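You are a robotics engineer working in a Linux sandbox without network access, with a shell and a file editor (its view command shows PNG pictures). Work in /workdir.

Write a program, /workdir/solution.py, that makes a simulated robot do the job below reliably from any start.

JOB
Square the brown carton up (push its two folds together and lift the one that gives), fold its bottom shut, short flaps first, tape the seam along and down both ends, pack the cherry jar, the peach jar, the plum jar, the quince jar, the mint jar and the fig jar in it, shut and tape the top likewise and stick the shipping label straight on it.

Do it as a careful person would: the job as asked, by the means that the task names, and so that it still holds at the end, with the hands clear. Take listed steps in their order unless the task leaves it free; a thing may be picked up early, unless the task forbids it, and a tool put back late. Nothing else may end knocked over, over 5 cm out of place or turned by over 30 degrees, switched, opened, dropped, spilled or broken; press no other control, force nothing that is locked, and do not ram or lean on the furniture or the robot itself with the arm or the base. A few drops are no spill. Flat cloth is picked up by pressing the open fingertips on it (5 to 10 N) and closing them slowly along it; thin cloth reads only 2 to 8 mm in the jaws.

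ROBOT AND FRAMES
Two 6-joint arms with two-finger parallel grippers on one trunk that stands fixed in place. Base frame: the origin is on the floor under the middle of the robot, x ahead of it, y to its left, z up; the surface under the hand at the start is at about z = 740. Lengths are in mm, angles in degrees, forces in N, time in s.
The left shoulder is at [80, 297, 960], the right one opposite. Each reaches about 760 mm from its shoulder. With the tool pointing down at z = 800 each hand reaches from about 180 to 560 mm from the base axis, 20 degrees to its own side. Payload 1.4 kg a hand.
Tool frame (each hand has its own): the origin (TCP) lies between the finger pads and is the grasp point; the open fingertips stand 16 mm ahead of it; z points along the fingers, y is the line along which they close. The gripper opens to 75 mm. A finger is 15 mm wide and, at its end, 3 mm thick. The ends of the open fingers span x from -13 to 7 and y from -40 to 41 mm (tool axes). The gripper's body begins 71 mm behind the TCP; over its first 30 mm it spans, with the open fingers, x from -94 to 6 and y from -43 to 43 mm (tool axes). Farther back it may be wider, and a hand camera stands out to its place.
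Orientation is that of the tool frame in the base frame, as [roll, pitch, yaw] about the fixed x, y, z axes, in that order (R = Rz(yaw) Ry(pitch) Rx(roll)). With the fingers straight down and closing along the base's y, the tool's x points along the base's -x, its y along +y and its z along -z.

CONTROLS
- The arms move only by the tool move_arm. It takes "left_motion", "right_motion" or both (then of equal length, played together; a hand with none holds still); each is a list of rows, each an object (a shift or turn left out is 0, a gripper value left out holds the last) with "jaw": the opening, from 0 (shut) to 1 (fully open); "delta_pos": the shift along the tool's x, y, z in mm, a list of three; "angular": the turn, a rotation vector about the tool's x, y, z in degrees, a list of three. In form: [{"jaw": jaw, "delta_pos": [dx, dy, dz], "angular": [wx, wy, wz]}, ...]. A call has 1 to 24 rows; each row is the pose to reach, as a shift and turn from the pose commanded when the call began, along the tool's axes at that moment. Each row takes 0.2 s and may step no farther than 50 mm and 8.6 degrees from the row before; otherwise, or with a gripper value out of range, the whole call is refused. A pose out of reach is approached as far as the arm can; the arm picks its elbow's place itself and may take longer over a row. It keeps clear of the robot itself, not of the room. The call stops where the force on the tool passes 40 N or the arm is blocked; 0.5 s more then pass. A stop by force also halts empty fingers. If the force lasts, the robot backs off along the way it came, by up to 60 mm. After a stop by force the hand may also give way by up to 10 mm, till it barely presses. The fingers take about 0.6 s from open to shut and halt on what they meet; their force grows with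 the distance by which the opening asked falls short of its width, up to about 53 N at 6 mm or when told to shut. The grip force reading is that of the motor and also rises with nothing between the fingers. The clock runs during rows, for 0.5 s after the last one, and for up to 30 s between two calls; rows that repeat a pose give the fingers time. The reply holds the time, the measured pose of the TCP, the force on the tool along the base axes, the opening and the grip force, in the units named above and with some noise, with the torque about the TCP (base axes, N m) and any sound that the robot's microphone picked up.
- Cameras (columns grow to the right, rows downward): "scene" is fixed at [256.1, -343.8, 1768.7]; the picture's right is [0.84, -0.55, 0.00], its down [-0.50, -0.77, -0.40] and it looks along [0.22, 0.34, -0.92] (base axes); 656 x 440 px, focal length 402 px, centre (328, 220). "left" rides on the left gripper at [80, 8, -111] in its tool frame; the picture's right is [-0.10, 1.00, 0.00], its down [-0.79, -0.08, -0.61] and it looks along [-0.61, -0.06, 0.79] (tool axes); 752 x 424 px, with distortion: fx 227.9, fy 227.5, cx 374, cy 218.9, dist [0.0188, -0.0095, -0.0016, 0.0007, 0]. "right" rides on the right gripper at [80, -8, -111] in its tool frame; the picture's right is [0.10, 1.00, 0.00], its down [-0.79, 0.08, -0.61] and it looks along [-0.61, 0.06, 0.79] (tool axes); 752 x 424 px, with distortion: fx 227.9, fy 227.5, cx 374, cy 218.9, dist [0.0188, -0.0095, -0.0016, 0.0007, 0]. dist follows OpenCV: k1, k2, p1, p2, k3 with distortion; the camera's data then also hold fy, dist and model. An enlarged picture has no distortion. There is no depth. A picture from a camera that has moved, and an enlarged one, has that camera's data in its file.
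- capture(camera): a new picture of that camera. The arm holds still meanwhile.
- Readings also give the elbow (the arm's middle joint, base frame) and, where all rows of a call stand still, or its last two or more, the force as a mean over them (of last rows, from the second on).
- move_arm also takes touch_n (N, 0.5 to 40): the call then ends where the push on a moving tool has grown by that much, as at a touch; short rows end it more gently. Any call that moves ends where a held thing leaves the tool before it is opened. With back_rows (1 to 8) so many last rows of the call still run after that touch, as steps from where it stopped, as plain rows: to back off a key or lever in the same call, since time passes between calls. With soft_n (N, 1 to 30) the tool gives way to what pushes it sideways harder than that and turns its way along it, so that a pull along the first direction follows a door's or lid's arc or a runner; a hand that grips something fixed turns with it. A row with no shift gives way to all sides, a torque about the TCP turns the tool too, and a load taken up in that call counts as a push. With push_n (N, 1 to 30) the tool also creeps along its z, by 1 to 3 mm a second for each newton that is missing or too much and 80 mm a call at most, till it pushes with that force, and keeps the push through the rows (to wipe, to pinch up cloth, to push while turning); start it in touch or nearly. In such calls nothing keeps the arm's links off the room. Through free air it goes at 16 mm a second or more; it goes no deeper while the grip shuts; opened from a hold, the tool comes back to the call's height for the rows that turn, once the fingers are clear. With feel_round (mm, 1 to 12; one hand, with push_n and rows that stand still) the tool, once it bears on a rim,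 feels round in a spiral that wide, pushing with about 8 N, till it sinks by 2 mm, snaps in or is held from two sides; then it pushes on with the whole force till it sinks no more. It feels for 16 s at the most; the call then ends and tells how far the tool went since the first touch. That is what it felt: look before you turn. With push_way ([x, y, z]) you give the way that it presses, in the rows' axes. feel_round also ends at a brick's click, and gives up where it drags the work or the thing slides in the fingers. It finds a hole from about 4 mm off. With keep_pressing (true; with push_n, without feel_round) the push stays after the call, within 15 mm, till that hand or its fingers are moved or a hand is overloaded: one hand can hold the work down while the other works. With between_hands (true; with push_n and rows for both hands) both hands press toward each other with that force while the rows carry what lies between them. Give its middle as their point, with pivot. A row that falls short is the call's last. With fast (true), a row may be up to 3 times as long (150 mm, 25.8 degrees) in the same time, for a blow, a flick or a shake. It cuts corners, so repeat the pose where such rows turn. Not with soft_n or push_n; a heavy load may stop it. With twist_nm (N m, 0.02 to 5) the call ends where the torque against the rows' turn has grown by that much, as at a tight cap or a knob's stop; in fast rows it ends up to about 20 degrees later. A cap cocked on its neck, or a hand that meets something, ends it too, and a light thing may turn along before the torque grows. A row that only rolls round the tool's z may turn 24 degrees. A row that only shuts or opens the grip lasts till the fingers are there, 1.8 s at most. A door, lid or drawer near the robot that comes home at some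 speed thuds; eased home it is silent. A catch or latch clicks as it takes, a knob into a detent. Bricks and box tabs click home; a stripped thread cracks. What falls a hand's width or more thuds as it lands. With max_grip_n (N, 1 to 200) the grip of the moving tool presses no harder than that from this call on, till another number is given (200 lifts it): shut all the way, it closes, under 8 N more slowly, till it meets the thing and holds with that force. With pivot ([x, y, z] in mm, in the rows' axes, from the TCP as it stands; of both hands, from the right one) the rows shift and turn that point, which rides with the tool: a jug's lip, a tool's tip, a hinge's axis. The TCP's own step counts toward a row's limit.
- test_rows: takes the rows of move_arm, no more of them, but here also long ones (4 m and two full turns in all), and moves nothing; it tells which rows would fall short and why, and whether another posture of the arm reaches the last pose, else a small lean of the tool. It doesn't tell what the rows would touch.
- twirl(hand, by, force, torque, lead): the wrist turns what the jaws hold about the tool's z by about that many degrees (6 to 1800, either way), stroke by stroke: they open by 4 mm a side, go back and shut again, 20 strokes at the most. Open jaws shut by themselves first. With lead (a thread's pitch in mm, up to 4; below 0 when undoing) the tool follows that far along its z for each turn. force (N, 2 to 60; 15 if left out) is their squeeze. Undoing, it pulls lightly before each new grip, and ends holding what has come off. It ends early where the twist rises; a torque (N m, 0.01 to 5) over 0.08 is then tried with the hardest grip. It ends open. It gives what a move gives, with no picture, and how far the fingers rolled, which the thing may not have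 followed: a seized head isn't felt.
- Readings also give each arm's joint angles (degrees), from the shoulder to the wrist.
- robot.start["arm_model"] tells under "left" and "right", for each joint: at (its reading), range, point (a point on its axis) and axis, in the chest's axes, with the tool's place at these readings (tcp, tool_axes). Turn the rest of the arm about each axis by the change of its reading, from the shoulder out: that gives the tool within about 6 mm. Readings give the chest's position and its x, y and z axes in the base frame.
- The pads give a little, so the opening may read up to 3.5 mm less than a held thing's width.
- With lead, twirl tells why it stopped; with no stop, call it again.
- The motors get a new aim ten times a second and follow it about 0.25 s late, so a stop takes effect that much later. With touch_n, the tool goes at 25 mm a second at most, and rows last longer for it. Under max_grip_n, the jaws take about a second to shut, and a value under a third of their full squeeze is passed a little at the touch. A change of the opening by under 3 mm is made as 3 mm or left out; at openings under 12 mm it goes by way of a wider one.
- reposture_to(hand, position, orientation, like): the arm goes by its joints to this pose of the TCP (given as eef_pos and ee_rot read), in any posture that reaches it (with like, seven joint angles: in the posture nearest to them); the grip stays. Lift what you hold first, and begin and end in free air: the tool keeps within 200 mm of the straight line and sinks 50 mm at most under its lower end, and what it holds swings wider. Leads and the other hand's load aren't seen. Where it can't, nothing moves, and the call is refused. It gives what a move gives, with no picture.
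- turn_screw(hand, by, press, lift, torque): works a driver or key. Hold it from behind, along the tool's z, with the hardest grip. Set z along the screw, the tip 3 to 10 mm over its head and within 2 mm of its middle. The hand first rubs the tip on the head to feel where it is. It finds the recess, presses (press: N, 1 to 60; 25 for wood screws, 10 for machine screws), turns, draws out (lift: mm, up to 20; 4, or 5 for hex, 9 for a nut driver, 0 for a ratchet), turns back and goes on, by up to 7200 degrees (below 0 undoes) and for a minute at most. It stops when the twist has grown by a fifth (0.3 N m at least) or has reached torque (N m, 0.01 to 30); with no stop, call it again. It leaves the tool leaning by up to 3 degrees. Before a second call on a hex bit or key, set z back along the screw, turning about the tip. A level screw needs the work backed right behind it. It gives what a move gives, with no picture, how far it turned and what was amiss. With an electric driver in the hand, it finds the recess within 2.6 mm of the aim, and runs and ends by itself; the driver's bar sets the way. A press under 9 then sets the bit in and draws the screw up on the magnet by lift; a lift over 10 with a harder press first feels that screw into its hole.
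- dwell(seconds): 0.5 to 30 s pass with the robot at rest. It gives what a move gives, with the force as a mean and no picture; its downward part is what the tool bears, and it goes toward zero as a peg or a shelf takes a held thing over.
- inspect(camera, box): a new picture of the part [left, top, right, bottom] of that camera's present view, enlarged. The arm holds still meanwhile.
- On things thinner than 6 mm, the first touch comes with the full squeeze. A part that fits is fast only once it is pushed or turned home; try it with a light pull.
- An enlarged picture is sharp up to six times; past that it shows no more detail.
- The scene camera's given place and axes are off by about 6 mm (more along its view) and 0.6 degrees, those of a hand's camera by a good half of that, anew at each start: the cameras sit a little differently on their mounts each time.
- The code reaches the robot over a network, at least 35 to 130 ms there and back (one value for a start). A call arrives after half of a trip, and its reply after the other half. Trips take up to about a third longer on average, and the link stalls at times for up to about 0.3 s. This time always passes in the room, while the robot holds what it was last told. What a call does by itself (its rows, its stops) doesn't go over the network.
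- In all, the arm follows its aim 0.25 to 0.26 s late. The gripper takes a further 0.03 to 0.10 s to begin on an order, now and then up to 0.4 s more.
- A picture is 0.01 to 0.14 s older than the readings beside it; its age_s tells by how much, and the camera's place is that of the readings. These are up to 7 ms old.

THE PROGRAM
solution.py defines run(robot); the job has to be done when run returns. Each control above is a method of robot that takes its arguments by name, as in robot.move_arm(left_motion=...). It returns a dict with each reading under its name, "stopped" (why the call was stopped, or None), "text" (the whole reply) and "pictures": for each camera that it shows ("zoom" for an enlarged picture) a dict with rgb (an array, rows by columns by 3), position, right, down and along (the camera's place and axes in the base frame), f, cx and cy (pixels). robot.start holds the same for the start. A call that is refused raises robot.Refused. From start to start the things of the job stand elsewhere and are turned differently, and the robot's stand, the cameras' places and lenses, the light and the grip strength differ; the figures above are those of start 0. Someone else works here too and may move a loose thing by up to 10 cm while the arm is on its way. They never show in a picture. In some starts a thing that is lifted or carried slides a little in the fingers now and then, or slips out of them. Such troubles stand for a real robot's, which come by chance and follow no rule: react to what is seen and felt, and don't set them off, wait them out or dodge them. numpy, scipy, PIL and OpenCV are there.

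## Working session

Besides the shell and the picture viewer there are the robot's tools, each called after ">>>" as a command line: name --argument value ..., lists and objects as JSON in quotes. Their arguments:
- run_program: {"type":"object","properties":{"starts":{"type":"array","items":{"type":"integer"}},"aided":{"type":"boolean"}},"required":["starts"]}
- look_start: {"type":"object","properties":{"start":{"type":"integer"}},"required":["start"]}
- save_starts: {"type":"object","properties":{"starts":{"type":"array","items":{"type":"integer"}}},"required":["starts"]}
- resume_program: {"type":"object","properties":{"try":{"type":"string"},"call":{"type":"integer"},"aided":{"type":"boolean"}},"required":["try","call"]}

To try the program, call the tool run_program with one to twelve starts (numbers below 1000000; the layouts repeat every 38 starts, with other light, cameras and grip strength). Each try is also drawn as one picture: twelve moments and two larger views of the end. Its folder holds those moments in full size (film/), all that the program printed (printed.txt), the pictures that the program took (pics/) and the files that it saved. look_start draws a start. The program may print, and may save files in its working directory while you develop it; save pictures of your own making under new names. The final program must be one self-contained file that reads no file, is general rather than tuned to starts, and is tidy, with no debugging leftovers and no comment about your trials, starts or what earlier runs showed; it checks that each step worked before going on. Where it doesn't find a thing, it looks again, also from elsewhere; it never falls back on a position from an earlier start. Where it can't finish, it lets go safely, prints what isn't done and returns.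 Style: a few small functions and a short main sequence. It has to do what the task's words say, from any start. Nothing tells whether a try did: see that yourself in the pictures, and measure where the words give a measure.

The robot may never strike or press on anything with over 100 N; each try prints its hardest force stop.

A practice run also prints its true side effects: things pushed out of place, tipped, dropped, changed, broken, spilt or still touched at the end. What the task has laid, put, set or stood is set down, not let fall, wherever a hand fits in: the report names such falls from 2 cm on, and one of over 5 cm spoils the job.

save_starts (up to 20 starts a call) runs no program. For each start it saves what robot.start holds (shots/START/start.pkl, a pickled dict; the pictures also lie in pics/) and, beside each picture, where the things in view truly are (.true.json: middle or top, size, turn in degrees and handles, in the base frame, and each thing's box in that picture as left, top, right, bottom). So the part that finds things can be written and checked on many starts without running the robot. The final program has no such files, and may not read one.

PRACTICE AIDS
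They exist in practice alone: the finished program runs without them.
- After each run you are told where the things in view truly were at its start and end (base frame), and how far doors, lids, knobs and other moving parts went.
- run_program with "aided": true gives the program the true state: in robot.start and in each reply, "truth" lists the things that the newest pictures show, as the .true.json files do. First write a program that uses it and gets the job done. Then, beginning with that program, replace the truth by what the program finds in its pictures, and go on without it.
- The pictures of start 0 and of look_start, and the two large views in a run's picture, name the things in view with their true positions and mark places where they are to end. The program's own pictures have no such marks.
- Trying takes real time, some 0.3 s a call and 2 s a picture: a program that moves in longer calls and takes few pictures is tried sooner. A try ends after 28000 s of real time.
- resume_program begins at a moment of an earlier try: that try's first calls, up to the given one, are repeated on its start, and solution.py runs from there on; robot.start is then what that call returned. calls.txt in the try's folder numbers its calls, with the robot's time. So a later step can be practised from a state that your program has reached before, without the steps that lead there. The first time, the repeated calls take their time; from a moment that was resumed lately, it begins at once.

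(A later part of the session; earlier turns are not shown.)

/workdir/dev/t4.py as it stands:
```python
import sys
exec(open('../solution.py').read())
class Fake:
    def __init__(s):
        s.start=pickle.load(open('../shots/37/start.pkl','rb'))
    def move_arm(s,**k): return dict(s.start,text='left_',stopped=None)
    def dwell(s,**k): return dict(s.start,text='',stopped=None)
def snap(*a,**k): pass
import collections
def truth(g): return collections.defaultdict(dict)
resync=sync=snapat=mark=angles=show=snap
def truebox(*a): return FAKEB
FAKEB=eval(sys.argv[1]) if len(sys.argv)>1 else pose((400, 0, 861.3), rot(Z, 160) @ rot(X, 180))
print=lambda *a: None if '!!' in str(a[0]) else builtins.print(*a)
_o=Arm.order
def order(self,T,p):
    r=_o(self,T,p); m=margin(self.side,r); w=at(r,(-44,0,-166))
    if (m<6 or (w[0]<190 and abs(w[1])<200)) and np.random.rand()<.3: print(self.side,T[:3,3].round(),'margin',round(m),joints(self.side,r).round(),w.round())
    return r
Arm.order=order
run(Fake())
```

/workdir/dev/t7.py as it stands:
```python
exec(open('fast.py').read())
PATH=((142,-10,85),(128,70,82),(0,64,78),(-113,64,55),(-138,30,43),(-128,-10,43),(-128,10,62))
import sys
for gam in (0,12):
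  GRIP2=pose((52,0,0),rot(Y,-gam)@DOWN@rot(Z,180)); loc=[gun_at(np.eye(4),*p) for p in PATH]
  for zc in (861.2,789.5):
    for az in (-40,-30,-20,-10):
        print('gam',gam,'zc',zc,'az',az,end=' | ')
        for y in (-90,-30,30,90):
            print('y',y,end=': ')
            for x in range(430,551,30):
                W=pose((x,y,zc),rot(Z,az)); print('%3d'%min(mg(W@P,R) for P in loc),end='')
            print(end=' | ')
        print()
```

```bash
cd /workdir/src; cat off.py t4.py t7.py x1.py
```

```text
import pickle,sys,time
for _f in ('geo','arms','sight','things'): exec(compile(open(f'/workdir/src/{_f}.py').read(),_f+'.py','exec'))
np.set_printoptions(precision=1,suppress=True,linewidth=200)
STARTS=(0,4,8,9,14,16,19,20,26,28,31,34)
class Stub:
    def __init__(s,side): s.side,s.fault,s.gain=side,FAULT_MEAN.copy(),np.ones(3); s.width=0
    def slack(s): return s._slack
    def true(s): return s.reading
def load(st):
    V=pickle.load(open(f'/workdir/runs/058_start{st}/views.pkl','rb')); arms={s:Stub(s) for s in SIDES}; views=[]; tr={}
    home={v['side']:v['reading'] for v in V[:2]}
    for v in V:
        for s in SIDES: arms[s].reading=home[s]
        a=arms[v['side']]; a.reading,a.angles,a._slack,a.width=v['reading'],v['angles'],v['slack'],v['width']
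        p=dict(v['pic']); p['rgb']=cv2.imdecode(p['rgb'],1)
        views.append(View(a,arms[LEFT if a.side==RIGHT else RIGHT],p))
        for t in v['truth']: tr[t['name']]=t
    return arms,views,tr
def draw(view,things=(),reach=2,scale=1):
    im=np.clip(view.rgb[:,:,::-1]*np.where(view.clear,1,.6)[...,None],0,255).astype(np.uint8); im=cv2.resize(im,None,fx=scale,fy=scale,interpolation=cv2.INTER_CUBIC)
    for t in things:
        o=Outline(view,t,t.state,7)
        if not o.shown.any(): continue
        seen,found,target,normal=edges(view,o,reach); u=view.project(o.points)[0]
        for k in np.flatnonzero(seen):
            cv2.circle(im,tuple(np.round((u[k]+.5)*scale-.5).astype(int).tolist()),1 if scale>1 else 0,((0,255,0) if o.rim[k] else (255,255,0)) if found[k] else (255,0,255),-1)
    return im
def mont(ims,cols,sc=1):
    ims=[cv2.resize(i,None,fx=sc,fy=sc,interpolation=cv2.INTER_AREA) for i in ims]
    while len(ims)%cols: ims.append(ims[0]*0)
    cv2.imwrite('/workdir/pics/a.png',np.vstack([np.hstack(ims[i:i+cols]) for i in range(0,len(ims),cols)]))
def flat_truth(tr):
    t=tr['brown carton']; p=vec(*t['centre'][:2]); yaw=t['yaw']+90
    s,c=sincos(yaw); return vec(*(p-75*vec(-s,c)),yaw)
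exec(open('off.py').read())
def calibrate(arms,views,c,log=False):
    doubt=np.diag(np.r_[50,50,10,np.zeros(9),FAULT_SPREAD,FAULT_SPREAD]**2)
    first=True; out=[]
    for v in views:
        fits=[]
        for flip in ((0,180) if first else (0,)):
            c.state[2]+=flip; c.state[:2]+=0; fits.append(refine(v,c,doubt,aim_error(v,c),(14,10,6,4,3,2,2))+(c.state.copy(),))
        x,after,sup,c.state=max(fits,key=lambda f:f[2])
        chi=x@np.linalg.pinv(doubt,1e-9)@x
        out.append('%.2f/%.0f'%(sup,chi)+(str([round(float(f[2]),2) for f in fits]) if first else ''))
        if sup>(.7 if first else .55):
            first=False; doubt=after; c.state+=x[:12]
            for k,s in enumerate(SIDES): arms[s].fault=arms[s].fault+x[12+24*k:36+24*k]
    if log: print(' '.join(out))
    return doubt
if __name__=='__main__':
  FF=[]
  for st in STARTS:
    arms,views,tr=load(st); c=Carton((420,30,0,178,*[0]*8)); t0=time.time()
    c.state[:3]+=search(views[:2],c,200,90,14)
    calibrate(arms,views,c,True); print(st,c.state[:3],flat_truth(tr),round(time.time()-t0,1))
    FF+=[arms[s].fault*np.r_[np.ones(24)] for s in SIDES]
  FF=np.array(FF); np.set_printoptions(precision=2)
  for k in (0,1): print(FF[k::2].mean(0))
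  print(FF.std(0)); print(abs(FF).max(0))
__name__='x'; exec(open('t4.py').read())
def jar(p=(0,0)): return Thing('white',[disc(0,0,LID,LIDR)],(*p,0),8)
LIDR=19.7
def label(st): return Thing('white',[[(-57,-38,75),(57,-38,75),(57,38,75),(-57,38,75)]],st)
def one(v,t,sd):
    d=np.zeros((51,51)); d[:3,:3]=np.diag(vec(*sd)**2)
    x,after,sup=refine(v,t,d,0,(4,3,2,2)); return t.state+x[:3],sup,np.sqrt(after.diagonal()[:3])
if __name__=='x':
  E={LEFT:[],RIGHT:[]}
  for st in STARTS:
    arms,views,tr=load(st); c=Carton((420,30,0,178,*[0]*8))
    c.state[:3]+=search(views[:1],c,200,90,14); calibrate(arms,views[:9]+views[12:19],c)
    B=placed(*c.state[:3])@inv(placed(*flat_truth(tr))); line=f'{st:2d}'
    rows=[]
    for n,t in tr.items():
        if 'jar' in n or 'shipping' in n:
            p=at(B,t['centre'])[:2]
            for k,v in enumerate(views):
                th=jar(p) if 'jar' in n else label((*p,t['yaw']+90+bearing(B[:3,0])))
                d=norm(v.camera()[:3,3]-(*p,800))
                if d>430 or v.camera()[2,3]-800<.5*d: continue
                s,sup,sd=one(v,th,(8,8,0 if 'jar' in n else 5))
                if sup>.6: rows.append((k,'jar' in n,*p,*(s[:2]-p),d))
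    R=np.array(rows)
    # best rigid fit, as the truth of the carton is rounded
    A=np.zeros((2*len(R),3)); A[0::2,0]=1; A[1::2,1]=1; A[0::2,2]=-(R[:,3]-c.state[1])/100; A[1::2,2]=(R[:,2]-c.state[0])/100
    w=np.linalg.lstsq(A[:,2:],R[:,4:6].ravel(),rcond=None)[0]; e=R[:,4:6]-(A[:,2:]@w).reshape(-1,2)
    print(st,len(R),'yaw',w*.573,'rms',np.sqrt((e**2).sum(1).mean()).round(1),'max',norm(e,axis=1).max().round(1),'jars L',e[(R[:,1]==1)&((R[:,0]<12)&(R[:,0]!=1))].mean(0),'label',e[R[:,1]==0].mean(0),'mount',arms[LEFT].fault[18:21],arms[RIGHT].fault[18:21])

import pickle
def run(robot):
    g = Rig(robot); out = []
    def shot(s):
        r = g.call('capture', camera=s); p = dict(r['pictures'][s]); A = g.arm[s]
        p['rgb'] = cv2.imencode('.png', p['rgb'])[1]
        out.append(dict(side=s, pic=p, reading=A.reading, angles=A.angles, slack=A.slack(), width=A.width, truth=r.get('truth')))
    def mirror(s, target, az, dip, spin, d): return gaze(vec(target[0], target[1] * SIGN[s], target[2]), az * SIGN[s], dip, spin * SIGN[s], d)
    home = {s: mirror(s, (450, 40, 760), -50, 52, 0, 500) for s in SIDES}
    g.move({s: sweep(s, g.goal(s), home[s]) for s in SIDES}, jaw={s: 0 for s in SIDES}, step=45)
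    for s in SIDES: shot(s)
    for s in SIDES:
        for a in ((-50, 45, 90, 380), (-20, 45, -30, 380), (-20, 45, -90, 320), (-70, 75, -110, 320), (-90, 40, -30, 320), (-60, 25, -60, 380), (-80, 30, 30, 380)):
            try: g.go(s, *sweep(s, g.goal(s), mirror(s, (430, 20 * SIGN[s], 750), *a)), step=45)
            except Trouble as e: print(s, a, e)
            shot(s)
        for t, az, dip, d in (((560, 230, 770), -10, 52, 400), ((520, 440, 770), 15, 52, 400), ((360, 400, 770), 15, 58, 350)):
            g.go(s, *sweep(s, g.goal(s), mirror(s, t, az, dip, 0, d)), step=45); shot(s)
        g.go(s, *sweep(s, g.goal(s), home[s]), step=45)
    print(g.call('dwell', seconds=0.5)['time_s'])
    pickle.dump(out, open('views.pkl', 'wb'))
```

```bash
cd /workdir/dev; for f in s1 s2 s4 s5 s6 e10 ; do echo "#### $f"; cat $f.py; done
```

```text
#### s1
L, R = SIDES
def held(p, Rm, local=(0, 0, 16)):
    return pose(np.asarray(p, float) - Rm @ vec(*local), Rm)
def sc(deg):
    return np.sin(np.radians(deg)), np.cos(np.radians(deg))

def square(g, x0, yl, yl2):
    RL = lambda t: rot(X,-t)@rot(Y,-5)@DOWN
    RR = lambda t: rot(X,t)@rot(Y,-20)@DOWN
    def stop(y, z=744, t=34): return held((x0, y, z), RL(t))
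    def hook(y, z, t): return held((x0, y, z), RR(t), (0, -22.5, 16))
    def corner(th, y, t, deep):
        s, c = sc(th)
        return hook(y-220-150*c-3*s, 743+(150+8)*s-deep, t)
    def both(l, r, f, down, **o): return g.move({L:l, R:r}, push={L:(0,-f*.6,-down),R:(0,f,0)}, **o)
    def shove(y, z, t): return held((x0, y, z), RR(t))
    def arc(th, t, deep):
        s, c = sc(th)
        return shove(yl+6-220-150*c-3*s-4, 743+150*s-deep, t)
    g.move({L: stop(yl+9, 860, 32), R: shove(yl-380, 860, 5)}, jaw={L:0,R:0})
    g.move({L: stop(yl+9, 741, 32), R: shove(yl-380, 742, 5)}, step=15); show(g)
    l0 = stop(yl+9, 740, 32)
    both(l0, shove(yl-368, 742, 5), 8, 10, step=3); show(g,'in')
    both(l0, shove(yl-365, 790, 5), 10, 10, step=8); show(g,'lift')
    both([l0]*3, [shove(yl-362, 792, 8)]*3, 25, 15); show(g,'load'); snap(g,'a0'); angles(g)
    both(l0, shove(yl-360, 796, 20), 25, 15, swing=3); show(g,'pop'); snap(g,'a0'); angles(g)
    both(l0, shove(yl-358, 800, 30), 25, 15, swing=3); show(g,'pop'); snap(g,'a1'); angles(g)
    both(l0, [arc(a, 30, 3) for a in (26,30,35,40)], 6, 8); show(g,40); snap(g,'a2'); angles(g)
    both(l0, [arc(a, 30, 3+(a-40)*.2) for a in range(45,86,5)], 3, 6); show(g,85); snap(g,'a2b'); angles(g)
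    both(l0, [arc(a, 30, 3+(a-40)*.2) for a in range(75,24,-10)]+[moved(arc(25,25,0),(0,-20,0)), moved(arc(25,20,0),(0,-20,40))], 0, 3); show(g,25); snap(g,'a2c'); angles(g)
    g.go(R, moved(corner(25, yl+6, 24, 0),(0,-20,35)), jaw=45)
    g.go(R, moved(corner(25, yl+6, 24, 0),(0,-20,-10)), corner(25, yl+6, 24, 8)); show(g,'V')
    both([stop(yl+9, 740, 32)], [corner(30+10*k, yl+6, 24, 8+k) for k in range(0,7)], 3, 0, step=12); show(g,90); snap(g,'a2d'); angles(g)
    both([stop(yl+9, 745, 34), stop(yl2+3, 745, 34)], [corner(90, yl+6, 24, 14), corner(90, yl2, 24, 14)], 3, 0, step=12); show(g,90); snap(g,'a3'); angles(g)
    mark(g,'d0')
    def press(th, t):
        s, c = sc(th)
        return held((x0, yl2-220-150*c+42, 746+150*s), RR(t), (0, 24, 16))
    g.go(R, press(93, 20), push=(0,2,-10), step=5); show(g,'press'); snap(g,'a4'); angles(g)
    g.go(L, moved(g.goal(L),(0,30,5)), stop(yl2+130, 900), stop(yl2+160, 960), push=(0,0,0)); snap(g,'a5'); angles(g)
    g.go(R, *[press(a, 20-(a-90)*.4) for a in range(95,151,5)], step=8); show(g,150); snap(g,'a6'); angles(g)
    mark(g,'d60')
    g.go(R, *[press(a, 20-(a-90)*.4) for a in range(145,99,-5)], step=8, push=(0,0,-6)); show(g,100); snap(g,'a7'); angles(g)
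    g.go(R, press(92, 19), moved(press(90, 19),(0,0,10)),  moved(press(90, 19),(0,-10,60)), step=8, push=(0,0,0))
#### s2
L, R = SIDES
def held(p, Rm, local=(0, 0, 16)):
    return pose(np.asarray(p, float) - Rm @ vec(*local), Rm)
def sc(deg):
    return np.sin(np.radians(deg)), np.cos(np.radians(deg))
def lying(C):
    return C @ pose((0, 0, 78.5), np.column_stack([Y, Z, X]))
def rested(B):
    corners = at(B, [(i * 113, j * 78.5, k * 121.3) for i in (-1, 1) for j in (-1, 1) for k in (-1, 1)])
    return moved(B, (0, 0, TABLE - corners[:, 2].min()))

def square(g, C, shift, goal):
    """C: frame on the table under the front wall's middle, x along the tube toward its top, y toward the left fold."""
    E = 42
    skew = lambda e: rot(Y, e) @ rot(Z, 22) @ frame(X, -Y)
    Rr = skew(E)
    way = lambda *v: C[:3, :3] @ vec(*v)
    def stop(y, z, t=32): return C @ held((-15, y, z), rot(X, -t) @ DOWN)
    def hook(x, z, jaw=22): return C @ held((x, -150, z), Rr, (7, jaw / 2, 16))
    def flap(th, dy=0, e=E):
        s, c = sc(th)
        return C @ held(vec(-46, dy - 150 * c, 5.3 + 150 * s) + rot(Y, e) @ vec(-48, 0, 0), skew(e))
    hold = lambda z: C @ held((0, 20, z), rot(X, -25) @ rot(Y, -10) @ DOWN)
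    g.move({L: hold(120), R: hook(-135, 120)}, jaw={L: 0, R: 22})
    g.move({L: hold(10), R: hook(-135, 3.5)}, push={L: (0, 0, -5)}, step=20); g.go(L, push=(0, 0, -15)); show(g)
    g.go(R, hook(-114, 3.5), step=5); show(g, 'at'); snap(g, 'a0', R)
    g.go(R, hook(-114, 17), hook(-100, 26), hook(-88, 34), step=4); show(g, 'in'); snap(g, 'a1', R)
    g.go(R, flap(2), jaw=0, step=3, hold=2); show(g, 'pinch'); snap(g, 'a2'); angles(g)
    mark(g, 'pinch')
    g.go(L, hold(40), stop(119, 30), stop(119, 0), push=(0, 0, 0), step=15); g.go(L, push=(0, 0, -8))
    g.go(R, flap(2, 6), push=way(0, 6, 0), step=3)
    g.go(R, *[flap(a, 6) for a in range(5, 31, 3)]); show(g, 30); snap(g, 'a3'); angles(g)
    g.go(R, *[flap(a, 6) for a in range(35, 91, 5)], push=way(0, 3, 0)); show(g, 90); snap(g, 'a4'); angles(g)
    g.move({L: [stop(119, 5), stop(113 + shift, 5)], R: [flap(90, 6), flap(90, shift)]}, push={L: way(0, -3, 0)}, step=12); show(g, 'over'); snap(g, 'a5'); angles(g)
    g.go(R, flap(95, shift), push=way(0, 2, -8), step=4)
    g.go(L, stop(143 + shift, 10), stop(240 + shift, 160), stop(270 + shift, 190), push=(0, 0, 0)); snap(g, 'a6'); angles(g)
    g.go(R, *[flap(a, shift) for a in range(100, 151, 5)], push=(0, 0, -5)); show(g, 150); snap(g, 'a7'); angles(g)
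    g.go(R, *[flap(a, shift) for a in range(145, 89, -5)], push=(0, 0, 0)); show(g, 90); truebox(g, 'a8')
    mark(g, 'square')
    B0 = lying(C @ pose((0, shift, 0)))
    grip = lambda e: inv(B0) @ flap(90, shift, e)
    def stage(s, yaw, e):
        return rested(pose(B0[:3, 3] + s * (goal[:3, 3] - B0[:3, 3]), rot(Z, yaw) @ rot(C[:3, 1], 90 * s) @ B0[:3, :3])) @ grip(e)
    g.go(R, *[stage(s, 0, E - (E + 12) * s) for s in np.linspace(.1, 1, 10)], step=15); show(g, 'up'); truebox(g, 'a9')
    g.go(R, *[moved(stage(1, -110 * s, -12 + 12 * s), (0, 0, 3)) for s in np.linspace(.1, 1, 10)], stage(1, -110, 3), step=15); truebox(g, 'b0')
    g.grip(R, 30); g.shift(R, (0, 0, 50))
#### s4
L, R = SIDES
HALF = vec(113.5, 78.5, 121.3)
def held(p, Rm, local=(0, 0, 16)):
    return pose(np.asarray(p, float) - Rm @ vec(*local), Rm)
def sc(deg):
    return np.sin(np.radians(deg)), np.cos(np.radians(deg))
def rested(B, half=HALF):
    return moved(B, (0, 0, TABLE - B[2, 3] + np.abs(B[2, :3]) @ half))
def stand(g, B, end, yaw, skew=45):
    def grip(e, back=0):
        F = pose((0, 76.5, -46), rot(X, e))
        Rm = rot(Y, skew) @ frame(Z, -X)
        return F @ pose(vec(-20, 0, -42) - back * Rm[:, 2], Rm)
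    g.move({R: [moved(B @ grip(40, 60), (0, 0, 30)), moved(B @ grip(28, 65), (0, 0, -25))]}, jaw={R: 75}); show(g)
    g.go(R, moved(B @ grip(25), (0, 0, -8)), step=12); g.go(R, B @ grip(25), jaw=0, hold=3); show(g, 'pinch'); snap(g, 'p0'); angles(g)
    def stage(s, yaw, e):
        return rested(pose(B[:3, 3] + s * (end - B[:3, 3]), rot(Z, yaw) @ rot(B[:3, 0], 90 * s) @ B[:3, :3])) @ grip(e)
    g.go(R, *[stage(s, 0, 25 - 25 * s) for s in np.linspace(.1, .5, 5)], step=15); show(g, 'half'); snap(g, 'p1'); angles(g)
    g.go(R, *[stage(s, 0, 25 - 25 * s) for s in np.linspace(.6, 1, 5)], step=15); show(g, 'up'); truebox(g, 'p2')
    g.go(R, *[moved(stage(1, yaw * s, 0), (0, 0, 3)) for s in np.linspace(.1, 1, 10)], stage(1, yaw, 0), step=15); show(g); truebox(g, 'p3')
    g.grip(R, 30); g.shift(R, -60 * g.goal(R)[:3, 2])

SG = {L: 1, R: -1}
def ready(s): return held((330, 190 * SG[s], 1040), frame((.55, -.25 * SG[s], -.8), -X))
def carry(g, W, W2, axis_side):
    """pinch the long flap on the given side of W and take the box to W2"""
    def grip(up): return held((0, 76.5 * axis_side, 121 - 30 + up), frame((np.sin(np.radians(35)) * -axis_side * 0 + .45, 0, -.9), -X), (0, 0, 0))
    G = lambda up: held((0, -76.5, 88 + up), frame((.6, 0, -.8), -X), (0, 0, 0))
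    g.go(R, W @ G(70), jaw=40); g.go(R, W @ G(0), step=15); g.grip(R, 0); show(g, 'pinch')
    g.go(R, *[moved(between(W, W2, s), (0, 0, 4)) @ G(0) for s in np.linspace(0, 1, 8)], W2 @ G(0), step=15)
    g.grip(R, 30); g.shift(R, (0, 0, 65))
def longs(g, W, u=-10):
    def tipat(s, ang, off=0, r=57):
        si, co = sc(ang)
        p = (u, SG[s] * (75 - r * si + (3.5 + off) * co), 46 + r * co + (3.5 + off) * si)
        return W @ held(p, rot(X, -SG[s] * np.interp(ang, (0, 90), (28, 32))) @ rot(Y, -12) @ DOWN, (0, 0, 16))
    def both(angs, F=0, **k):
        si, co = sc(angs[-1])
        g.move({s: [tipat(s, a, **k) for a in angs] for s in SIDES}, step=10, push={s: W[:3, :3] @ vec(0, -SG[s] * co, -si) * F for s in SIDES})
    g.move({s: [moved(tipat(s, 0, off=25), (0, 0, 50)), tipat(s, 0, off=15)] for s in SIDES}, jaw={L: 0, R: 0}); show(g)
    both([0])
    for a in (15, 30, 45, 60, 75, 90):
        both([a - 7, a], 9); show(g, a); snap(g, f'f{a}'); angles(g)
        if np.linalg.norm(g.arm[L].load()) > 22: return
    g.call('dwell', seconds=10)
    both([75, 60, 45], 0); both([40], 0, off=30)
    g.move({s: ready(s) for s in SIDES})

GRIP = pose((0, 0, 0), DOWN)
ROLLER = vec(232, -33, 8)
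def take_gun(g, G):
    """G: frame on the handle at the height of the grip, x toward the roller"""
    g.go(R, G @ pose((0, 0, 110)) @ GRIP, jaw=60); g.go(R, G @ GRIP, step=15); show(g, 'at gun', [R]); g.grip(R, 0); show(g, 'held', [R]); print(g.arm[R].lag())
    g.go(R, G @ pose((0, 0, 80)) @ GRIP, step=10); show(g, 'lifted', [R]); print(g.arm[R].lag()); snapat(g, 'lifted', at(G, (100, 0, 80)), 170)
#### s5
def gun_at(W, u, z, e, v=0):
    """TCP pose that puts the roller's middle at (u, v, z) of W with the handle raised by e from the near side."""
    si, co = sc(e)
    h = vec(-co, 0, si)
    return W @ held((u, v, z), np.column_stack([-h, np.cross(Y, h), -Y]), ROLLER) @ GRIP
def astride(W, ang, u, off=0, r=53, tilt=20):
    si, co = sc(ang)
    return W @ held((u, 0, 46 + r * co + (3.5 + off) * si), rot(Y, -tilt) @ DOWN, (-3, 0, 16)), 2 * (75 - r * si + 3.5 * co)
def press_seam(g, W, u):
    T, w = astride(W, 53, u)
    g.go(L, moved(T, (0, 0, 50)), moved(T, (0, 0, 10)), jaw=w)
    for a in (53, 65, 78, 90):
        T, w = astride(W, a, u)
        g.go(L, T, jaw=w, push=(0, 0, -(a - 45) * .45), step=6)
    show(g, 'pressed')
GRIP2 = pose((50, 0, 0), DOWN @ rot(Z, 180))
def gun_at(W, u, z, e, v=0):
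    si, co = sc(e)
    h = vec(-co, 0, si)
    return W @ held((u, v, z), np.column_stack([-h, np.cross(Y, h), -Y]), ROLLER) @ GRIP2
def sweep(s, A, B, n=12):
    a, b = joints(s, A), joints(s, B)
    return [chain(s, a + (b - a) * k / n)[2] for k in range(1, n + 1)]
def regrip(g, G):
    up = lambda z: G @ pose((0, 0, z))
    g.arm[R].burden = (2.0, vec(-115, 10, -8))
    g.go(R, up(80) @ GRIP); g.go(R, up(10) @ GRIP, step=15); g.go(R, up(-1) @ GRIP, step=4); show(g, 'down', [R])
    g.arm[R].burden = (0, vec(0, 0, 0))
    g.grip(R, 50); g.go(R, up(90) @ GRIP)
    g.go(R, *sweep(R, g.goal(R), up(90) @ GRIP2)); snap(g, 'r0'); print(truth(g).get('red tape gun'), at(G, (93.7, 19, 0)))
    g.go(R, up(0) @ GRIP2, step=15); g.grip(R, 0); show(g, 'held', [R])
    g.arm[R].burden = (2.0, vec(65, -10, -8)); g.arm[R].spot = at(inv(GRIP2), ROLLER)
    g.go(R, up(130) @ GRIP2, step=15)
def side_hold(W, u, up=0): return W @ held((u, 55, 49.5 + up), rot(X, -35) @ rot(Y, -15) @ DOWN)
#### s6
def hug(s, beta, off=0, ax=44, ay=7):
    """A hand's pose with the fingertips on the middle of a long wall; the wrist stands off toward beta (0 up, -90 near)."""
    si, co = sc(ax)
    Rm = rot(Y, beta) @ frame(-SG[s] * co * Y - si * Z, -X) @ rot(Y, -ay)
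    return held(vec(0, SG[s] * (78.5 + 2 + off), 0), Rm, (5, 0, 16))
def corners(lo, hi): return np.array([(x, y, z) for x in (lo[0], hi[0]) for y in (lo[1], hi[1]) for z in (lo[2], hi[2])], float)
def tumble(g, W, W1, W2, size, beta, tag):
    def grounded(B, up): return moved(B, (0, 0, TABLE - min(at(B, size)[:, 2]) + up))
    def both(Bs, F, off=0, **k):
        g.move({s: [B @ hug(s, beta[s], off=off) for B in Bs] for s in SIDES}, push={s: -SG[s] * F * Bs[-1][:3, 1] for s in SIDES}, **k)
    for s in SIDES: g.arm[s].spot = vec(5, 0, 16)
    g.move({s: sweep(s, g.goal(s), moved(W @ hug(s, beta[s], off=40), (0, 0, 90))) for s in SIDES}, jaw={L: 0, R: 0})
    both([W], 0, 30); both([W], 0, 3, step=10); show(g, 'near'); both([W] * 4, 15); show(g, 'hug'); snap(g, tag + '0'); angles(g)
    both([grounded(W, 4), grounded(W1, 4)], 15, step=15); show(g, 'slid')
    path = [grounded(between(W1, W2, s) @ pose((0, 0, 0), rot(Y, 90 * s)), 10 * np.sin(np.pi * s) ** .5) for s in np.linspace(.05, 1, 20).clip(0, 1 - 1e-9)]
    both(path[:10], 15, step=15); show(g, 'half'); truebox(g, tag + '1'); print(path[9][:3, 3])
    both(path[10:], 15, step=15); show(g, 'done'); truebox(g, tag + '2'); print(path[-1][:3, 3])
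    both([path[-1]] * 4, 0); both([path[-1]], 0, 35, step=10)
    g.move({s: moved(g.goal(s), (0, 0, 70)) for s in SIDES})
    truebox(g, tag + '3')
    return pose(path[-1][:3, 3], W2[:3, :3])
#### e10
def run(robot):
    g, ex = restore(robot); W = ex['W']
    W = tumble(g, W, W, pose((395, -10, 0), rot(Z, -8)), corners((-113.5, -78, -121.3), (113.5, 78, 50)), {L: -62, R: -40}, 'p')
    mark(g, 'quarter', W=W)
    W = tumble(g, W, pose((460, -10, 0), rot(Z, -5)), pose((400, 0, 0)), corners((-121.3, -78, -113.5), (50, 78, 113.5)), {L: -55, R: -48}, 'q')
    g.move({s: sweep(s, g.goal(s), ready(s)) for s in SIDES})
    mark(g, 'upright', W=W)
```

```bash
cd /workdir/dev; for f in s7 s8 e13 e15 e16 e18 e19 e20 dbg; do echo "#### $f"; cat $f.py; done
```

```text
#### s7
def short_at(s, ang, off=0, r=52, v=0, side=0):
    """Fingertip on a short flap bent in by ang: the left hand's is the near one."""
    k = -SG[s]
    si, co = sc(ang)
    lean = np.interp(ang, (0, 90, 150), (38, 35, 20))
    p = (k * (110 - r * si + (3.5 + off) * co), v, 42 + r * co + (3.5 + off) * si)
    return held(p, rot(X, side) @ rot(Y, k * lean) @ frame(-Z, k * X), (np.interp(ang, (0, 60, 130), (-10, -2, 7)), 0, 16))
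def long_at(k, ang, off=0, r=57, u=-10, fore=12):
    si, co = sc(ang)
    p = (u, k * (75 - r * si + (3.5 + off) * co), 46 + r * co + (3.5 + off) * si)
    return held(p, rot(X, -k * np.interp(ang, (0, 90), (28, 32))) @ rot(Y, -fore) @ DOWN, (0, 0, 16))
def bar_at(z, v, k=-1, reach=55):
    si, co = sc(40)
    return held(vec(k * reach, v, z), frame(k * si * X - co * Z, Z), (-10, 0, 16))
def slot_at(row, u, z=15, v=38, theta=0):
    return pose((u, row * v, z), rot(Z, theta) @ frame(-Z, row * Y))
def flap_grip(k, up=0, lean=37):
    return pose((0, k * 76.5, 88 + up), rot(Y, -lean) @ DOWN)
def best(s, options):
    """The option (a list of poses) that keeps the arm farthest from its limits."""
    return max(options, key=lambda poses: min(margin(s, T) for T in poses))
def travel(g, s, T, **k):
    return g.go(s, *sweep(s, g.goal(s), T), **k)
def carry2(g, s, k, W, W2, up=4):
    top = best(s, [[B @ flap_grip(k, h, lean) for h in (70, 0) for B in (W, W2)] for lean in (10, 20, 30, 40)])
    print('carry margin', min(margin(s, T) for T in top))
    travel(g, s, top[0], jaw=40); g.go(s, top[2], step=15); g.grip(s, 0); show(g, 'pinch', [s])
    G = inv(W) @ top[2]
    g.go(s, *[moved(between(W, W2, t), (0, 0, up)) @ G for t in np.linspace(0, 1, 8)], W2 @ G, step=15); show(g, 'carried', [s]); print(g.arm[s].lag())
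    g.grip(s, 30); g.go(s, top[1])
def fetch(g, p, others):
    """pick the jar at p with the left hand; returns the jar's pose in the tool"""
    az = np.degrees(np.arctan2(p[1] - 300, p[0] - 60))
    for lean in (0, 15, 30, 45, 60):
        opts = [pose((p[0], p[1], 795 - lean / 8), rot(Z, az + yaw) @ rot(Y, -lean) @ DOWN) for yaw in ((-90, -60, -30, 0, 30, 60, 90) if lean == 0 else (0,))]
        opts = [T for T in opts if min(margin(L, T), margin(L, moved(T, (0, 0, 80)))) > 6]
        if opts: break
    def room(T):
        pts = at(T, [(x, y, 5) for x in (8, -10, -30) for y in (-42, 42)])
        return min([np.hypot(*(pts[:, :2] - o[:2]).T).min() for o in others] + [60]) + margin(L, T) / 20
    T = max(opts, key=room)
    travel(g, L, moved(T, (0, 0, 80)), jaw=70); g.go(L, T, step=15); g.grip(L, 0); a = g.arm[L].lag()
    g.go(L, moved(T, (0, 0, 80)), step=15); show(g, 'lifted', [L]); print(a, g.arm[L].lag()) if 0 else 0
    return lean, T
def slot_at(row, end, up=0, back=0):
    lean = 15 * end
    foot = vec(end * (45 - back) if end else 0, row * 39, -39.7 - 4 * (end == 0) + up)
    return pose(foot, rot(Y, -lean)) @ pose((25 * end, 0, 55), frame(-Z, row * Y))
def pack(g, W):
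    jars = JARS.copy(); A = g.arm[L]
    for n, (row, end) in enumerate([(1, 1), (1, -1), (1, 0), (-1, 1), (-1, -1), (-1, 0)]):
        name = min(jars, key=lambda k: np.hypot(*(jars[k][:2] - (400, 100)))); p = jars.pop(name)
        lean, T = fetch(g, p, list(jars.values()))
        if lean:
            p = vec(380, 330, 0); az = np.degrees(np.arctan2(p[1] - 300, p[0] - 60))
            T = pose((380, 330, T[2, 3]), rot(Z, az) @ rot(Y, -lean) @ DOWN)
            g.go(L, moved(T, (0, 0, 80))); g.go(L, moved(T, (0, 0, 10)), T, step=8); g.grip(L, 70); g.shift(L, (0, 0, 80))
            fetch(g, p, list(jars.values()))
        A.burden = (1.5, vec(0, 0, 25))
        S = lambda up, back=0: W @ slot_at(row, end, up, back)
        def U(z, lean): return W @ pose((35 * end, row * 39, z), rot(Y, -lean) @ frame(-Z, row * Y))
        hi, mid = U(192, 14), U(115, 4 + 6 * end)
        g.go(L, pose((350, 260, 990), g.goal(L)[:3, :3])); travel(g, L, hi); g.go(L, mid, S(25, 12), S(8), step=15); show(g, f'in {n}', [L])
        g.go(L, S(-1), step=4); show(g, 'down', [L]); A.burden = (0, vec(0, 0, 0))
        g.grip(L, 73 if end else 57); g.go(L, S(30), step=10); g.go(L, S(45, 15), mid, hi)
        travel(g, L, ready(L)); W = upper(truebox(g, f'j{n}'))
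        print([(k[:3], at(inv(W), t['centre']).round().tolist(), t['tilt']) for k, t in truth(g).items() if 'jar' in k and k not in jars])
    return W
JARS = {'cherry jar': vec(634, 268, 770), 'peach jar': vec(479, 336, 770), 'plum jar': vec(425, 478, 770), 'quince jar': vec(345, 316, 770), 'mint jar': vec(628, 180, 770), 'fig jar': vec(629, 368, 770)}
def ready(s): return held((300, 290 * SG[s], 1030), frame((.45, -.15 * SG[s], -.85), -X))
def fold(g, W, jobs, angs, F=None, log=True):
    """jobs: side -> (pose function of the angle, inward unit vector in W)"""
    F = F or {s: 3.0 for s in jobs}
    for a in angs:
        si, co = sc(a)
        n = {s: W[:3, :3] @ (inward * co - si * Z) for s, (_, inward) in jobs.items()}
        stop = g.move({s: W @ f(a) for s, (f, _) in jobs.items()}, step=7, push={s: n[s] * F[s] for s in jobs})
        lag = {s: (at(g.goal(s), g.arm[s].spot) - at(g.tcp(s), g.arm[s].spot)) for s in jobs}
        if log: print(a, {s[0]: (round(F[s], 1), round(lag[s] @ n[s]), round(lag[s] @ W[:3, :3] @ (jobs[s][1] * si + co * Z))) for s in jobs})
        if stop: return stop
        for s in jobs: F[s] = float(np.clip(F[s] + 0.4 * lag[s] @ n[s], 0, 18))
#### s8
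GRIP2 = pose((52, 0, 0), rot(Y, -12) @ DOWN @ rot(Z, 180))
def get_gun(g, G):
    up = lambda z: G @ pose((0, 0, z)) @ GRIP2
    A = g.arm[R]
    travel(g, R, up(100), jaw=55); g.go(R, up(0), step=15); g.grip(R, 0); show(g, 'held', [R])
    A.burden = (4.5, at(inv(GRIP2), (125, 15, 8))); A.spot = at(inv(GRIP2), ROLLER)
    g.go(R, up(150), step=15); show(g, 'lifted', [R]); print(truth(g).get('red tape gun'))
def tape(g, W, log=True):
    A = g.arm[R]; P = lambda u, z: W[:3, :3] @ vec(u, 0, z)
    def look(n, pic=False):
        if pic: snap(g, n); snap(g, 'c' + n, L); angles(g)
        print(n, 'roller', at(inv(W) @ g.tcp(R), A.spot), 'P', W[:3, :3].T @ A.load(), 'lag', A.lag())
    G = lambda *a: gun_at(W, *a)
    g.go(R, G(150, 90, 85), G(145, -8, 85)); look('t0', True)
    g.go(R, G(128, -8, 85), push=P(-5, 0), step=4); look('t1')
    g.go(R, G(128, 50, 85), push=P(-5, 2), step=8); look('t2')
    g.go(R, G(127, 72, 83), push=P(0, 3), step=5); look('t2b')
    g.go(R, G(104, 68, 83), push=P(0, 0), step=5); look('t3')
    g.go(R, G(96, 64, 83), push=P(0, -8), step=5); look('t4', True)
    g.go(L, moved(g.goal(L), (0, 0, 25)), push=(0, 0, 0), step=8)
    g.go(L, side_hold(W, -50, 40), jaw=0); g.go(L, side_hold(W, -50), push=(0, 0, -12), step=8)
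    g.go(R, G(-105, 64.5, 75), push=P(0, -5), step=10); look('t5', True)
    g.go(R, G(-113, 64.5, 55), push=P(0, -2), step=8)
    g.go(R, G(-128, 64, 48), G(-136, 50, 42), G(-136, 30, 42), push=P(0, 0), step=8); look('t6')
    g.go(R, G(-128.5, 30, 42), push=P(3, 0), step=5); look('t7')
    g.go(R, G(-128.5, -12, 42), step=5); look('t8', True)
#### e13
def run(robot):
    g, ex = restore(robot); W = ex['W']
    jobs = {s: (lambda a, s=s: short_at(s, a), SG[s] * X) for s in SIDES}
    def free(angs, **k): g.move({s: [W @ short_at(s, a, **k) for a in angs] for s in SIDES}, step=12, push={s: (0, 0, 0) for s in SIDES})
    g.move({s: sweep(s, g.goal(s), moved(W @ short_at(s, 0, off=25), (0, 0, 60))) for s in SIDES}, jaw={L: 0, R: 0})
    free([0], off=15); free([0]); fold(g, W, jobs, range(10, 111, 10)); show(g, 105); snap(g, 'a2'); angles(g)
    g.call('dwell', seconds=10); free([90, 75, 60]); free([50], off=15); snap(g, 'a3'); angles(g)
    g.move({s: moved(g.goal(s), (0, 0, 70)) for s in SIDES}); travel(g, L, ready(L))
    W = upper(truebox(g)); mark(g, 'shorts', W=W)
    travel(g, R, W @ bar_at(110, 20)); g.go(R, W @ bar_at(72, 20), step=10); show(g, 'bar0', [R]); snap(g, 'b0'); angles(g)
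    g.arm[R].spot = vec(-50, 0, -18)
    g.go(R, W @ bar_at(46, 20), step=5, push=(0, 0, -8)); show(g, 'bar', [R]); snap(g, 'b1'); angles(g); mark(g, 'bar', W=W)
    travel(g, L, moved(W @ long_at(-1, 0, 25), (0, 0, 70))); g.go(L, W @ long_at(-1, 0, 15), W @ long_at(-1, 0), step=15); snap(g, 'b2')
    job = {L: (lambda a: long_at(-1, a), Y)}; F = {L: 3}
    fold(g, W, job, (10, 20, 30, 40), F); show(g, 40); snap(g, 'b3'); angles(g)
    g.go(R, W @ bar_at(70, 22), W @ bar_at(130, 22, reach=30), push=(0, 0, 0), step=12); g.arm[R].spot = vec(0, 0, 12); travel(g, R, ready(R)); snap(g, 'b4'); angles(g)
    fold(g, W, job, (50, 60, 70, 80, 90), F); show(g, 90); snap(g, 'b5'); angles(g)
    g.call('dwell', seconds=10); g.go(L, *[W @ long_at(-1, a) for a in (75, 60, 45)], W @ long_at(-1, 40, 30), push=(0, 0, 0), step=12); travel(g, L, ready(L))
    W = upper(truebox(g, 'b6')); mark(g, 'long1', W=W)
#### e15
def run(robot):
    g, ex = restore(robot); W = ex['W']
    la = lambda a, off=0: long_at(-1, a, off, u=-70, fore=30)
    travel(g, L, moved(W @ la(0, 25), (0, 0, 70))); g.go(L, W @ la(0, 15), W @ la(0), step=15); snap(g, 'b2')
    job = {L: (la, Y)}; F = {L: 3}
    fold(g, W, job, (10, 20, 30, 40), F); show(g, 40); snap(g, 'b3'); angles(g)
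    mark(g, 'l40', W=W, F=F)
    g.go(R, W @ bar_at(70, 22), W @ bar_at(130, 22, reach=30), push=(0, 0, 0), step=12); g.arm[R].spot = vec(0, 0, 12); snap(g, 'b3b'); angles(g); travel(g, R, ready(R)); snap(g, 'b4'); angles(g)
    fold(g, W, job, (50, 60, 70, 80, 90), F); show(g, 90); snap(g, 'b5'); angles(g)
    g.call('dwell', seconds=10); g.go(L, *[W @ la(a) for a in (75, 60, 45)], W @ la(40, 30), push=(0, 0, 0), step=12); travel(g, L, ready(L))
    W = upper(truebox(g, 'b6')); mark(g, 'long1', W=W)
#### e16
def run(robot):
    g, ex = restore(robot); W = ex['W']
    W2 = pose((505, -15, W[2, 3]), rot(Z, -23))
    carry2(g, L, 1, W, W2); travel(g, L, ready(L)); W = upper(truebox(g, 'a0'))
    jobs = {s: (lambda a, off=0, s=s: long_at(SG[s], a, off, u=-50, fore=32), -SG[s] * Y) for s in SIDES}
    g.move({s: sweep(s, g.goal(s), moved(W @ jobs[s][0](0 if s == L else 45, 25), (0, 0, 60))) for s in SIDES}, jaw={L: 0, R: 0})
    g.move({L: W @ jobs[L][0](0, 15), R: W @ jobs[R][0](50, 10)}, step=15)
    fold(g, W, {R: jobs[R]}, range(50, 91, 10)); g.go(R, push=(0, 0, -18)); g.go(L, W @ jobs[L][0](0), step=8)
    fold(g, W, {L: jobs[L]}, range(10, 91, 10)); snap(g, 'a1'); angles(g); g.call('dwell', seconds=10)
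    g.move({s: [W @ jobs[s][0](a) for a in (75, 60, 45)] + [W @ jobs[s][0](40, 30)] for s in SIDES}, push={s: (0, 0, 0) for s in SIDES}, step=12)
    g.move({s: sweep(s, g.goal(s), ready(s)) for s in SIDES}); W = upper(truebox(g, 'a2')); mark(g, 'longs', W=W)
    get_gun(g, pose((330, -250, 761), rot(Z, -70)))
    travel(g, R, gun_at(W, 140, 140, 80, -130)); press_seam(g, W, -50); W = upper(truebox(g, 'a3')); mark(g, 'pressed', W=W)
    tape(g, W); mark(g, 'down', W=W)
#### e18
def eye(s, p, target, up=Z):
    """tool pose whose camera is at p and looks at target"""
    along = unit(np.asarray(target, float) - p); best = None
    for spin in range(-180, 180, 10):
        Rc = frame(along, up) @ rot(Z, spin)
        T = held(p, Rc @ rot(Y, 37.6), (80, 0, -111))
        m = min(margin(s, T), 25) - abs(spin) / 40
        if best is None or m > best[0]: best = (m, T)
    print('eye margin', best[0], best[1][:3, 3])
    return best[1]
def run(robot):
    g, ex = restore(robot); W = ex['W']
    A = g.arm[R]; P = lambda u, z: W[:3, :3] @ vec(u, 0, z); G = lambda *a: gun_at(W, *a)
    g.go(R, G(-140, -5, 45), push=P(0, 0), step=8); print(1); g.go(R, G(-145, 30, 50), step=8); print(2)
    g.go(R, G(-150, 70, 60), step=8); print(3); snap(g, 'a0', L); g.go(R, G(-150, 110, 70), step=8); print(4); g.go(R, G(-100, 130, 70, -60), step=12); print(5); g.go(R, G(-60, 130, 70, -120), step=12); print(6)
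    g.go(L, side_hold(W, -50, 40), push=(0, 0, 0)); g.go(L, W @ held((-60, 0, 90), rot(Y, -15) @ DOWN)); snap(g, 'a1', L, (226, 0, 526, 170)); travel(g, L, ready(L))
    Gp = pose((330, -250, 761), rot(Z, -70)); up = lambda z: Gp @ pose((0, 0, z)) @ GRIP2
    travel(g, R, up(130)); g.go(R, up(15), step=15); g.go(R, up(-1), step=4); show(g, 'down', [R])
    A.burden = (0, vec(0, 0, 0)); A.spot = vec(0, 0, 12)
    g.grip(R, 50); g.go(R, up(130)); mark(g, 'parked', W=W)
    travel(g, R, eye(R, vec(630, -320, 960), at(W, (113, 0, 0)))); snap(g, 'a2', R); snap(g, 'a3', R, (276, 150, 476, 270))
    travel(g, R, eye(R, vec(440, -390, 1000), (525, -390, 815))); snap(g, 'a4', R); snapat(g, 'a5', vec(525, -390, 800), 80)
#### e19
def nip(pitch, flip=1):
    si, co = sc(pitch)
    return frame((co, 0, -si), flip * Y)
def run(robot):
    g, ex = restore(robot); W = ex['W']; A = g.arm[R]
    Lb = pose((468, -390, 815))
    def lab(n, p=None):
        snapat(g, n, g.tcp(R)[:3, 3] + (30, 0, 0), 90); t = truth(g).get('shipping label', {}); print(n, t.get('centre'), t.get('size'), t.get('yaw'), t.get('tilt'), t.get('foot_top_z')); show(g, n, [R])
    # the parked gun is in the way: shift it
    Gp = pose((330, -250, 761), rot(Z, -70)); up = lambda z: Gp @ pose((0, 0, z)) @ GRIP
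    travel(g, R, up(90), jaw=55); g.go(R, up(0), step=15); g.grip(R, 0); A.burden = (4.5, at(inv(GRIP), (125, 15, 8))); g.go(R, up(100), step=15)
    Gp = pose((300, -190, 761), rot(Z, -5))
    g.go(R, up(100)); g.go(R, up(15), step=15); g.go(R, up(-1), step=4); A.burden = (0, vec(0, 0, 0)); g.grip(R, 50); g.go(R, up(130))
    mark(g, 'clear', W=W)
    T = lambda x, z=0: Lb @ held((x, 0, z), nip(32, -1))
    travel(g, R, T(-40, 90), jaw=30); g.go(R, T(-30, 5), step=15); lab('a0'); snap(g, 'c0', R)
    g.go(R, T(15, -8), step=8); lab('a1'); g.grip(R, 0); lab('a2'); snap(g, 'c2', R)
    g.go(R, T(18, 15), step=4); lab('a3'); g.go(R, T(22, 40), step=5); lab('a4'); g.go(R, T(25, 80), step=8); lab('a5');  g.go(R, T(0, 150), step=12); lab('a6'); snap(g, 'c6', R)
    mark(g, 'label', W=W)
#### e20
def nip(pitch, flip=-1):
    si, co = sc(pitch)
    return frame((co, 0, -si), flip * Y)
def run(robot):
    g, ex = restore(robot); W = ex['W']; A = g.arm[R]
    def lab(n):
        snapat(g, n, at(W, (0, -37, 60)), 90); t = truth(g).get('shipping label', {}); print(n, at(inv(W), t.get('centre', (0, 0, 0))), t.get('yaw'), t.get('tilt'), t.get('foot_top_z')); show(g, n, [R])
    T = lambda u, z, p=30: W @ held((u, -43, 49.5 + z), nip(p))
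    dab = lambda u, z, v=-37: W @ held((u, v, 49.5 + z), rot(X, 20) @ rot(Y, -25) @ DOWN)
    g.go(R, T(-33, 5), step=3); lab('b0')
    g.go(R, T(-35, 11), jaw=12, hold=2); lab('b1'); g.go(R, T(-47, 17), step=4); lab('b2'); g.go(R, T(-70, 25), step=5); lab('b3'); g.go(R, T(-100, 70), step=15); lab('b4')
    mark(g, 'free', W=W)
    travel(g, R, dab(38, 50), jaw=0)
    for k, u in enumerate((38, 0, -38)):
        g.go(R, moved(g.goal(R), (0, 0, 15)), dab(u, 15), push=(0, 0, 0), step=8); g.go(R, dab(u, 0), push=(0, 0, -10), step=4); lab(f'c{k}')
    g.go(R, dab(-38, 60), push=(0, 0, 0)); travel(g, R, held((300, -400, 1030), frame((.45, 0, -.85), -X))); lab('c9')
#### dbg

import pickle, base64, json
np.set_printoptions(precision=1, suppress=True, linewidth=200)
def truth(g):
    return {t['name'].replace('brown carton ', ''): t for t in g.now.get('truth', [])}
def show(g, tag='', sides=SIDES):
    out = f'[{g.n} {g.now["time_s"]:.0f}s] {tag}'
    for s in sides:
        A = g.arm[s]; T = A.true(); d = gap(A.goal, T)
        out += f' | {s[0]} {T[:3,3].round()} off {d[:3].round()} r{d[3:].round()} P{A.load().round()} w{A.width}'
    print(out.replace('. ', ' ').replace('.]', ']').replace('  ', ' ').replace('  ', ' ').replace('[ ', '['))
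def angles(g, *more):
    t = truth(g)
    print('      ', ' '.join(sorted(''.join(w[0] for w in k.split()) + ':%.0f' % v['now'] for k, v in t.items() if 'now' in v)), [(k[:3], v.get('centre'), v.get('yaw'), v.get('tilt')) for k, v in t.items() if k in ('brown carton',) + more])
def snap(g, name, cam='scene', box=None):
    r = g.call('capture', camera=cam) if box is None else g.call('inspect', camera=cam, box=[int(v) for v in box])
    p = r['pictures'][cam if box is None else 'zoom']
    if 'truth' in r: g.now = dict(g.now, truth=r['truth'])
    cv2.imwrite(f'{name}.png', p['rgb'][:, :, ::-1])
    pickle.dump(dict(pic=p, now={k: v for k, v in g.now.items() if k != 'pictures'}, arm={s: dict(a.__dict__) for s, a in g.arm.items()}), open(f'{name}.pkl', 'wb'))
    return p
def mark(g, name, **extra):
    st = {k: v for k, v in g.__dict__.items() if k not in ('robot', 'now', 'arm')}; st['_arm'] = {s: a.__dict__ for s, a in g.arm.items()}
    pickle.dump((st, extra), open(f'mark_{name}.pkl', 'wb'))
    print(f'== mark {name} call {g.n}')
def restore(robot):
    g = Rig(robot)
    if not STATE: g.scene0 = {k: v for k, v in robot.start['pictures']['scene'].items() if k != 'rgb'}
    if STATE:
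        st, extra = pickle.loads(base64.b64decode(STATE))
        for s, d in st.pop('_arm').items(): g.arm[s].__dict__.update(d)
        g.__dict__.update(st)
        return g, extra
    for k, (p, f) in CAL.items():
        if np.linalg.norm(g.scene0['position'] - p) < 3:
            for s in SIDES: g.arm[s].fault = np.array(f[s]); g.arm[s].goal = g.arm[s].true()
    return g, {}

import builtins
_log = []
def print(*a):
    _log.append(' '.join(str(x) for x in a))
    with open('log.txt', 'a') as f: f.write(_log[-1] + '\n')
def proj(p, P):
    d = np.asarray(P, float) - p['position']
    return np.stack([p['cx'] + p['f'] * (d @ p['right']) / (d @ p['along']), p['cy'] + p['f'] * (d @ p['down']) / (d @ p['along'])], -1)
def snapat(g, name, P, r, sc=None):
    sc = sc or g.scene0
    u, v = proj(sc, P); h = r * sc['f'] / np.linalg.norm(P - sc['position'])
    return snap(g, name, 'scene', [max(0, u - 1.49 * h), max(0, v - h), min(655, u + 1.49 * h), min(439, v + h)])

NOM = {'left wall': (111.5,0,0), 'right wall': (-111.5,0,0), 'front wall': (0,-76.5,0), 'back wall': (0,76.5,0)}
for _w in list(NOM):
    for _e, _s in (('top', 1), ('bottom', -1)):
        NOM[_w.split()[0] + f' {_e} flap'] = NOM[_w][:2] + (_s * (42 if _w[0] in 'lr' else 46),)
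def truebox(g, name='t'):
    snap(g, name); t = truth(g); t['front wall'] = t['brown carton']
    a = np.array([NOM[k] for k in NOM if k in t], float); b = np.array([t[k]['pivot' if 'flap' in k else 'centre'] for k in NOM if k in t])
    Rm = Rotation.align_vectors(b - b.mean(0), a - a.mean(0))[0].as_matrix()
    B = pose(b.mean(0) - Rm @ a.mean(0), Rm)
    angles(g); print('       box', B[:3, 3], 'x', (B[:3, 0] * 100).round(), 'z', (B[:3, 2] * 100).round())
    return B
def sync(g, s):
    A = g.arm[s]; T = A.reading
    r = g.call('reposture_to', hand=s, position=T[:3, 3].tolist(), orientation=Rotation.from_matrix(T[:3, :3]).as_euler('xyz', degrees=True).tolist())
    A.told = T; A.q = joints(s, T); A.drift = np.zeros(6); A.push = np.zeros(3); A.goal = A.true()
    print('sync', s, gap(T, A.reading))
def resync(g):
    for s in SIDES:
        g.arm[s].read(g.robot.start); sync(g, s)
def upper(B):
    """frame at the centre of the box, z up, x along seam pointing away from robot (or left)"""
    x = unit(B[:3, 0] * (1, 1, 0)); x = x * np.sign(x[0] - 0.6 * x[1])
    return pose(B[:3, 3], np.column_stack([x, np.cross(Z, x), Z]))
def probe(g, s, *Ts):
    rows = [inv(g.arm[s].told) @ T for T in Ts]
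    r = g.call('test_rows', **{s + '_motion': [{'delta_pos': D[:3, 3].tolist(), 'angular': rotvec(D[:3, :3]).tolist()} for D in rows]})
    return r['text'].replace('\n', ' ')[:200]
```

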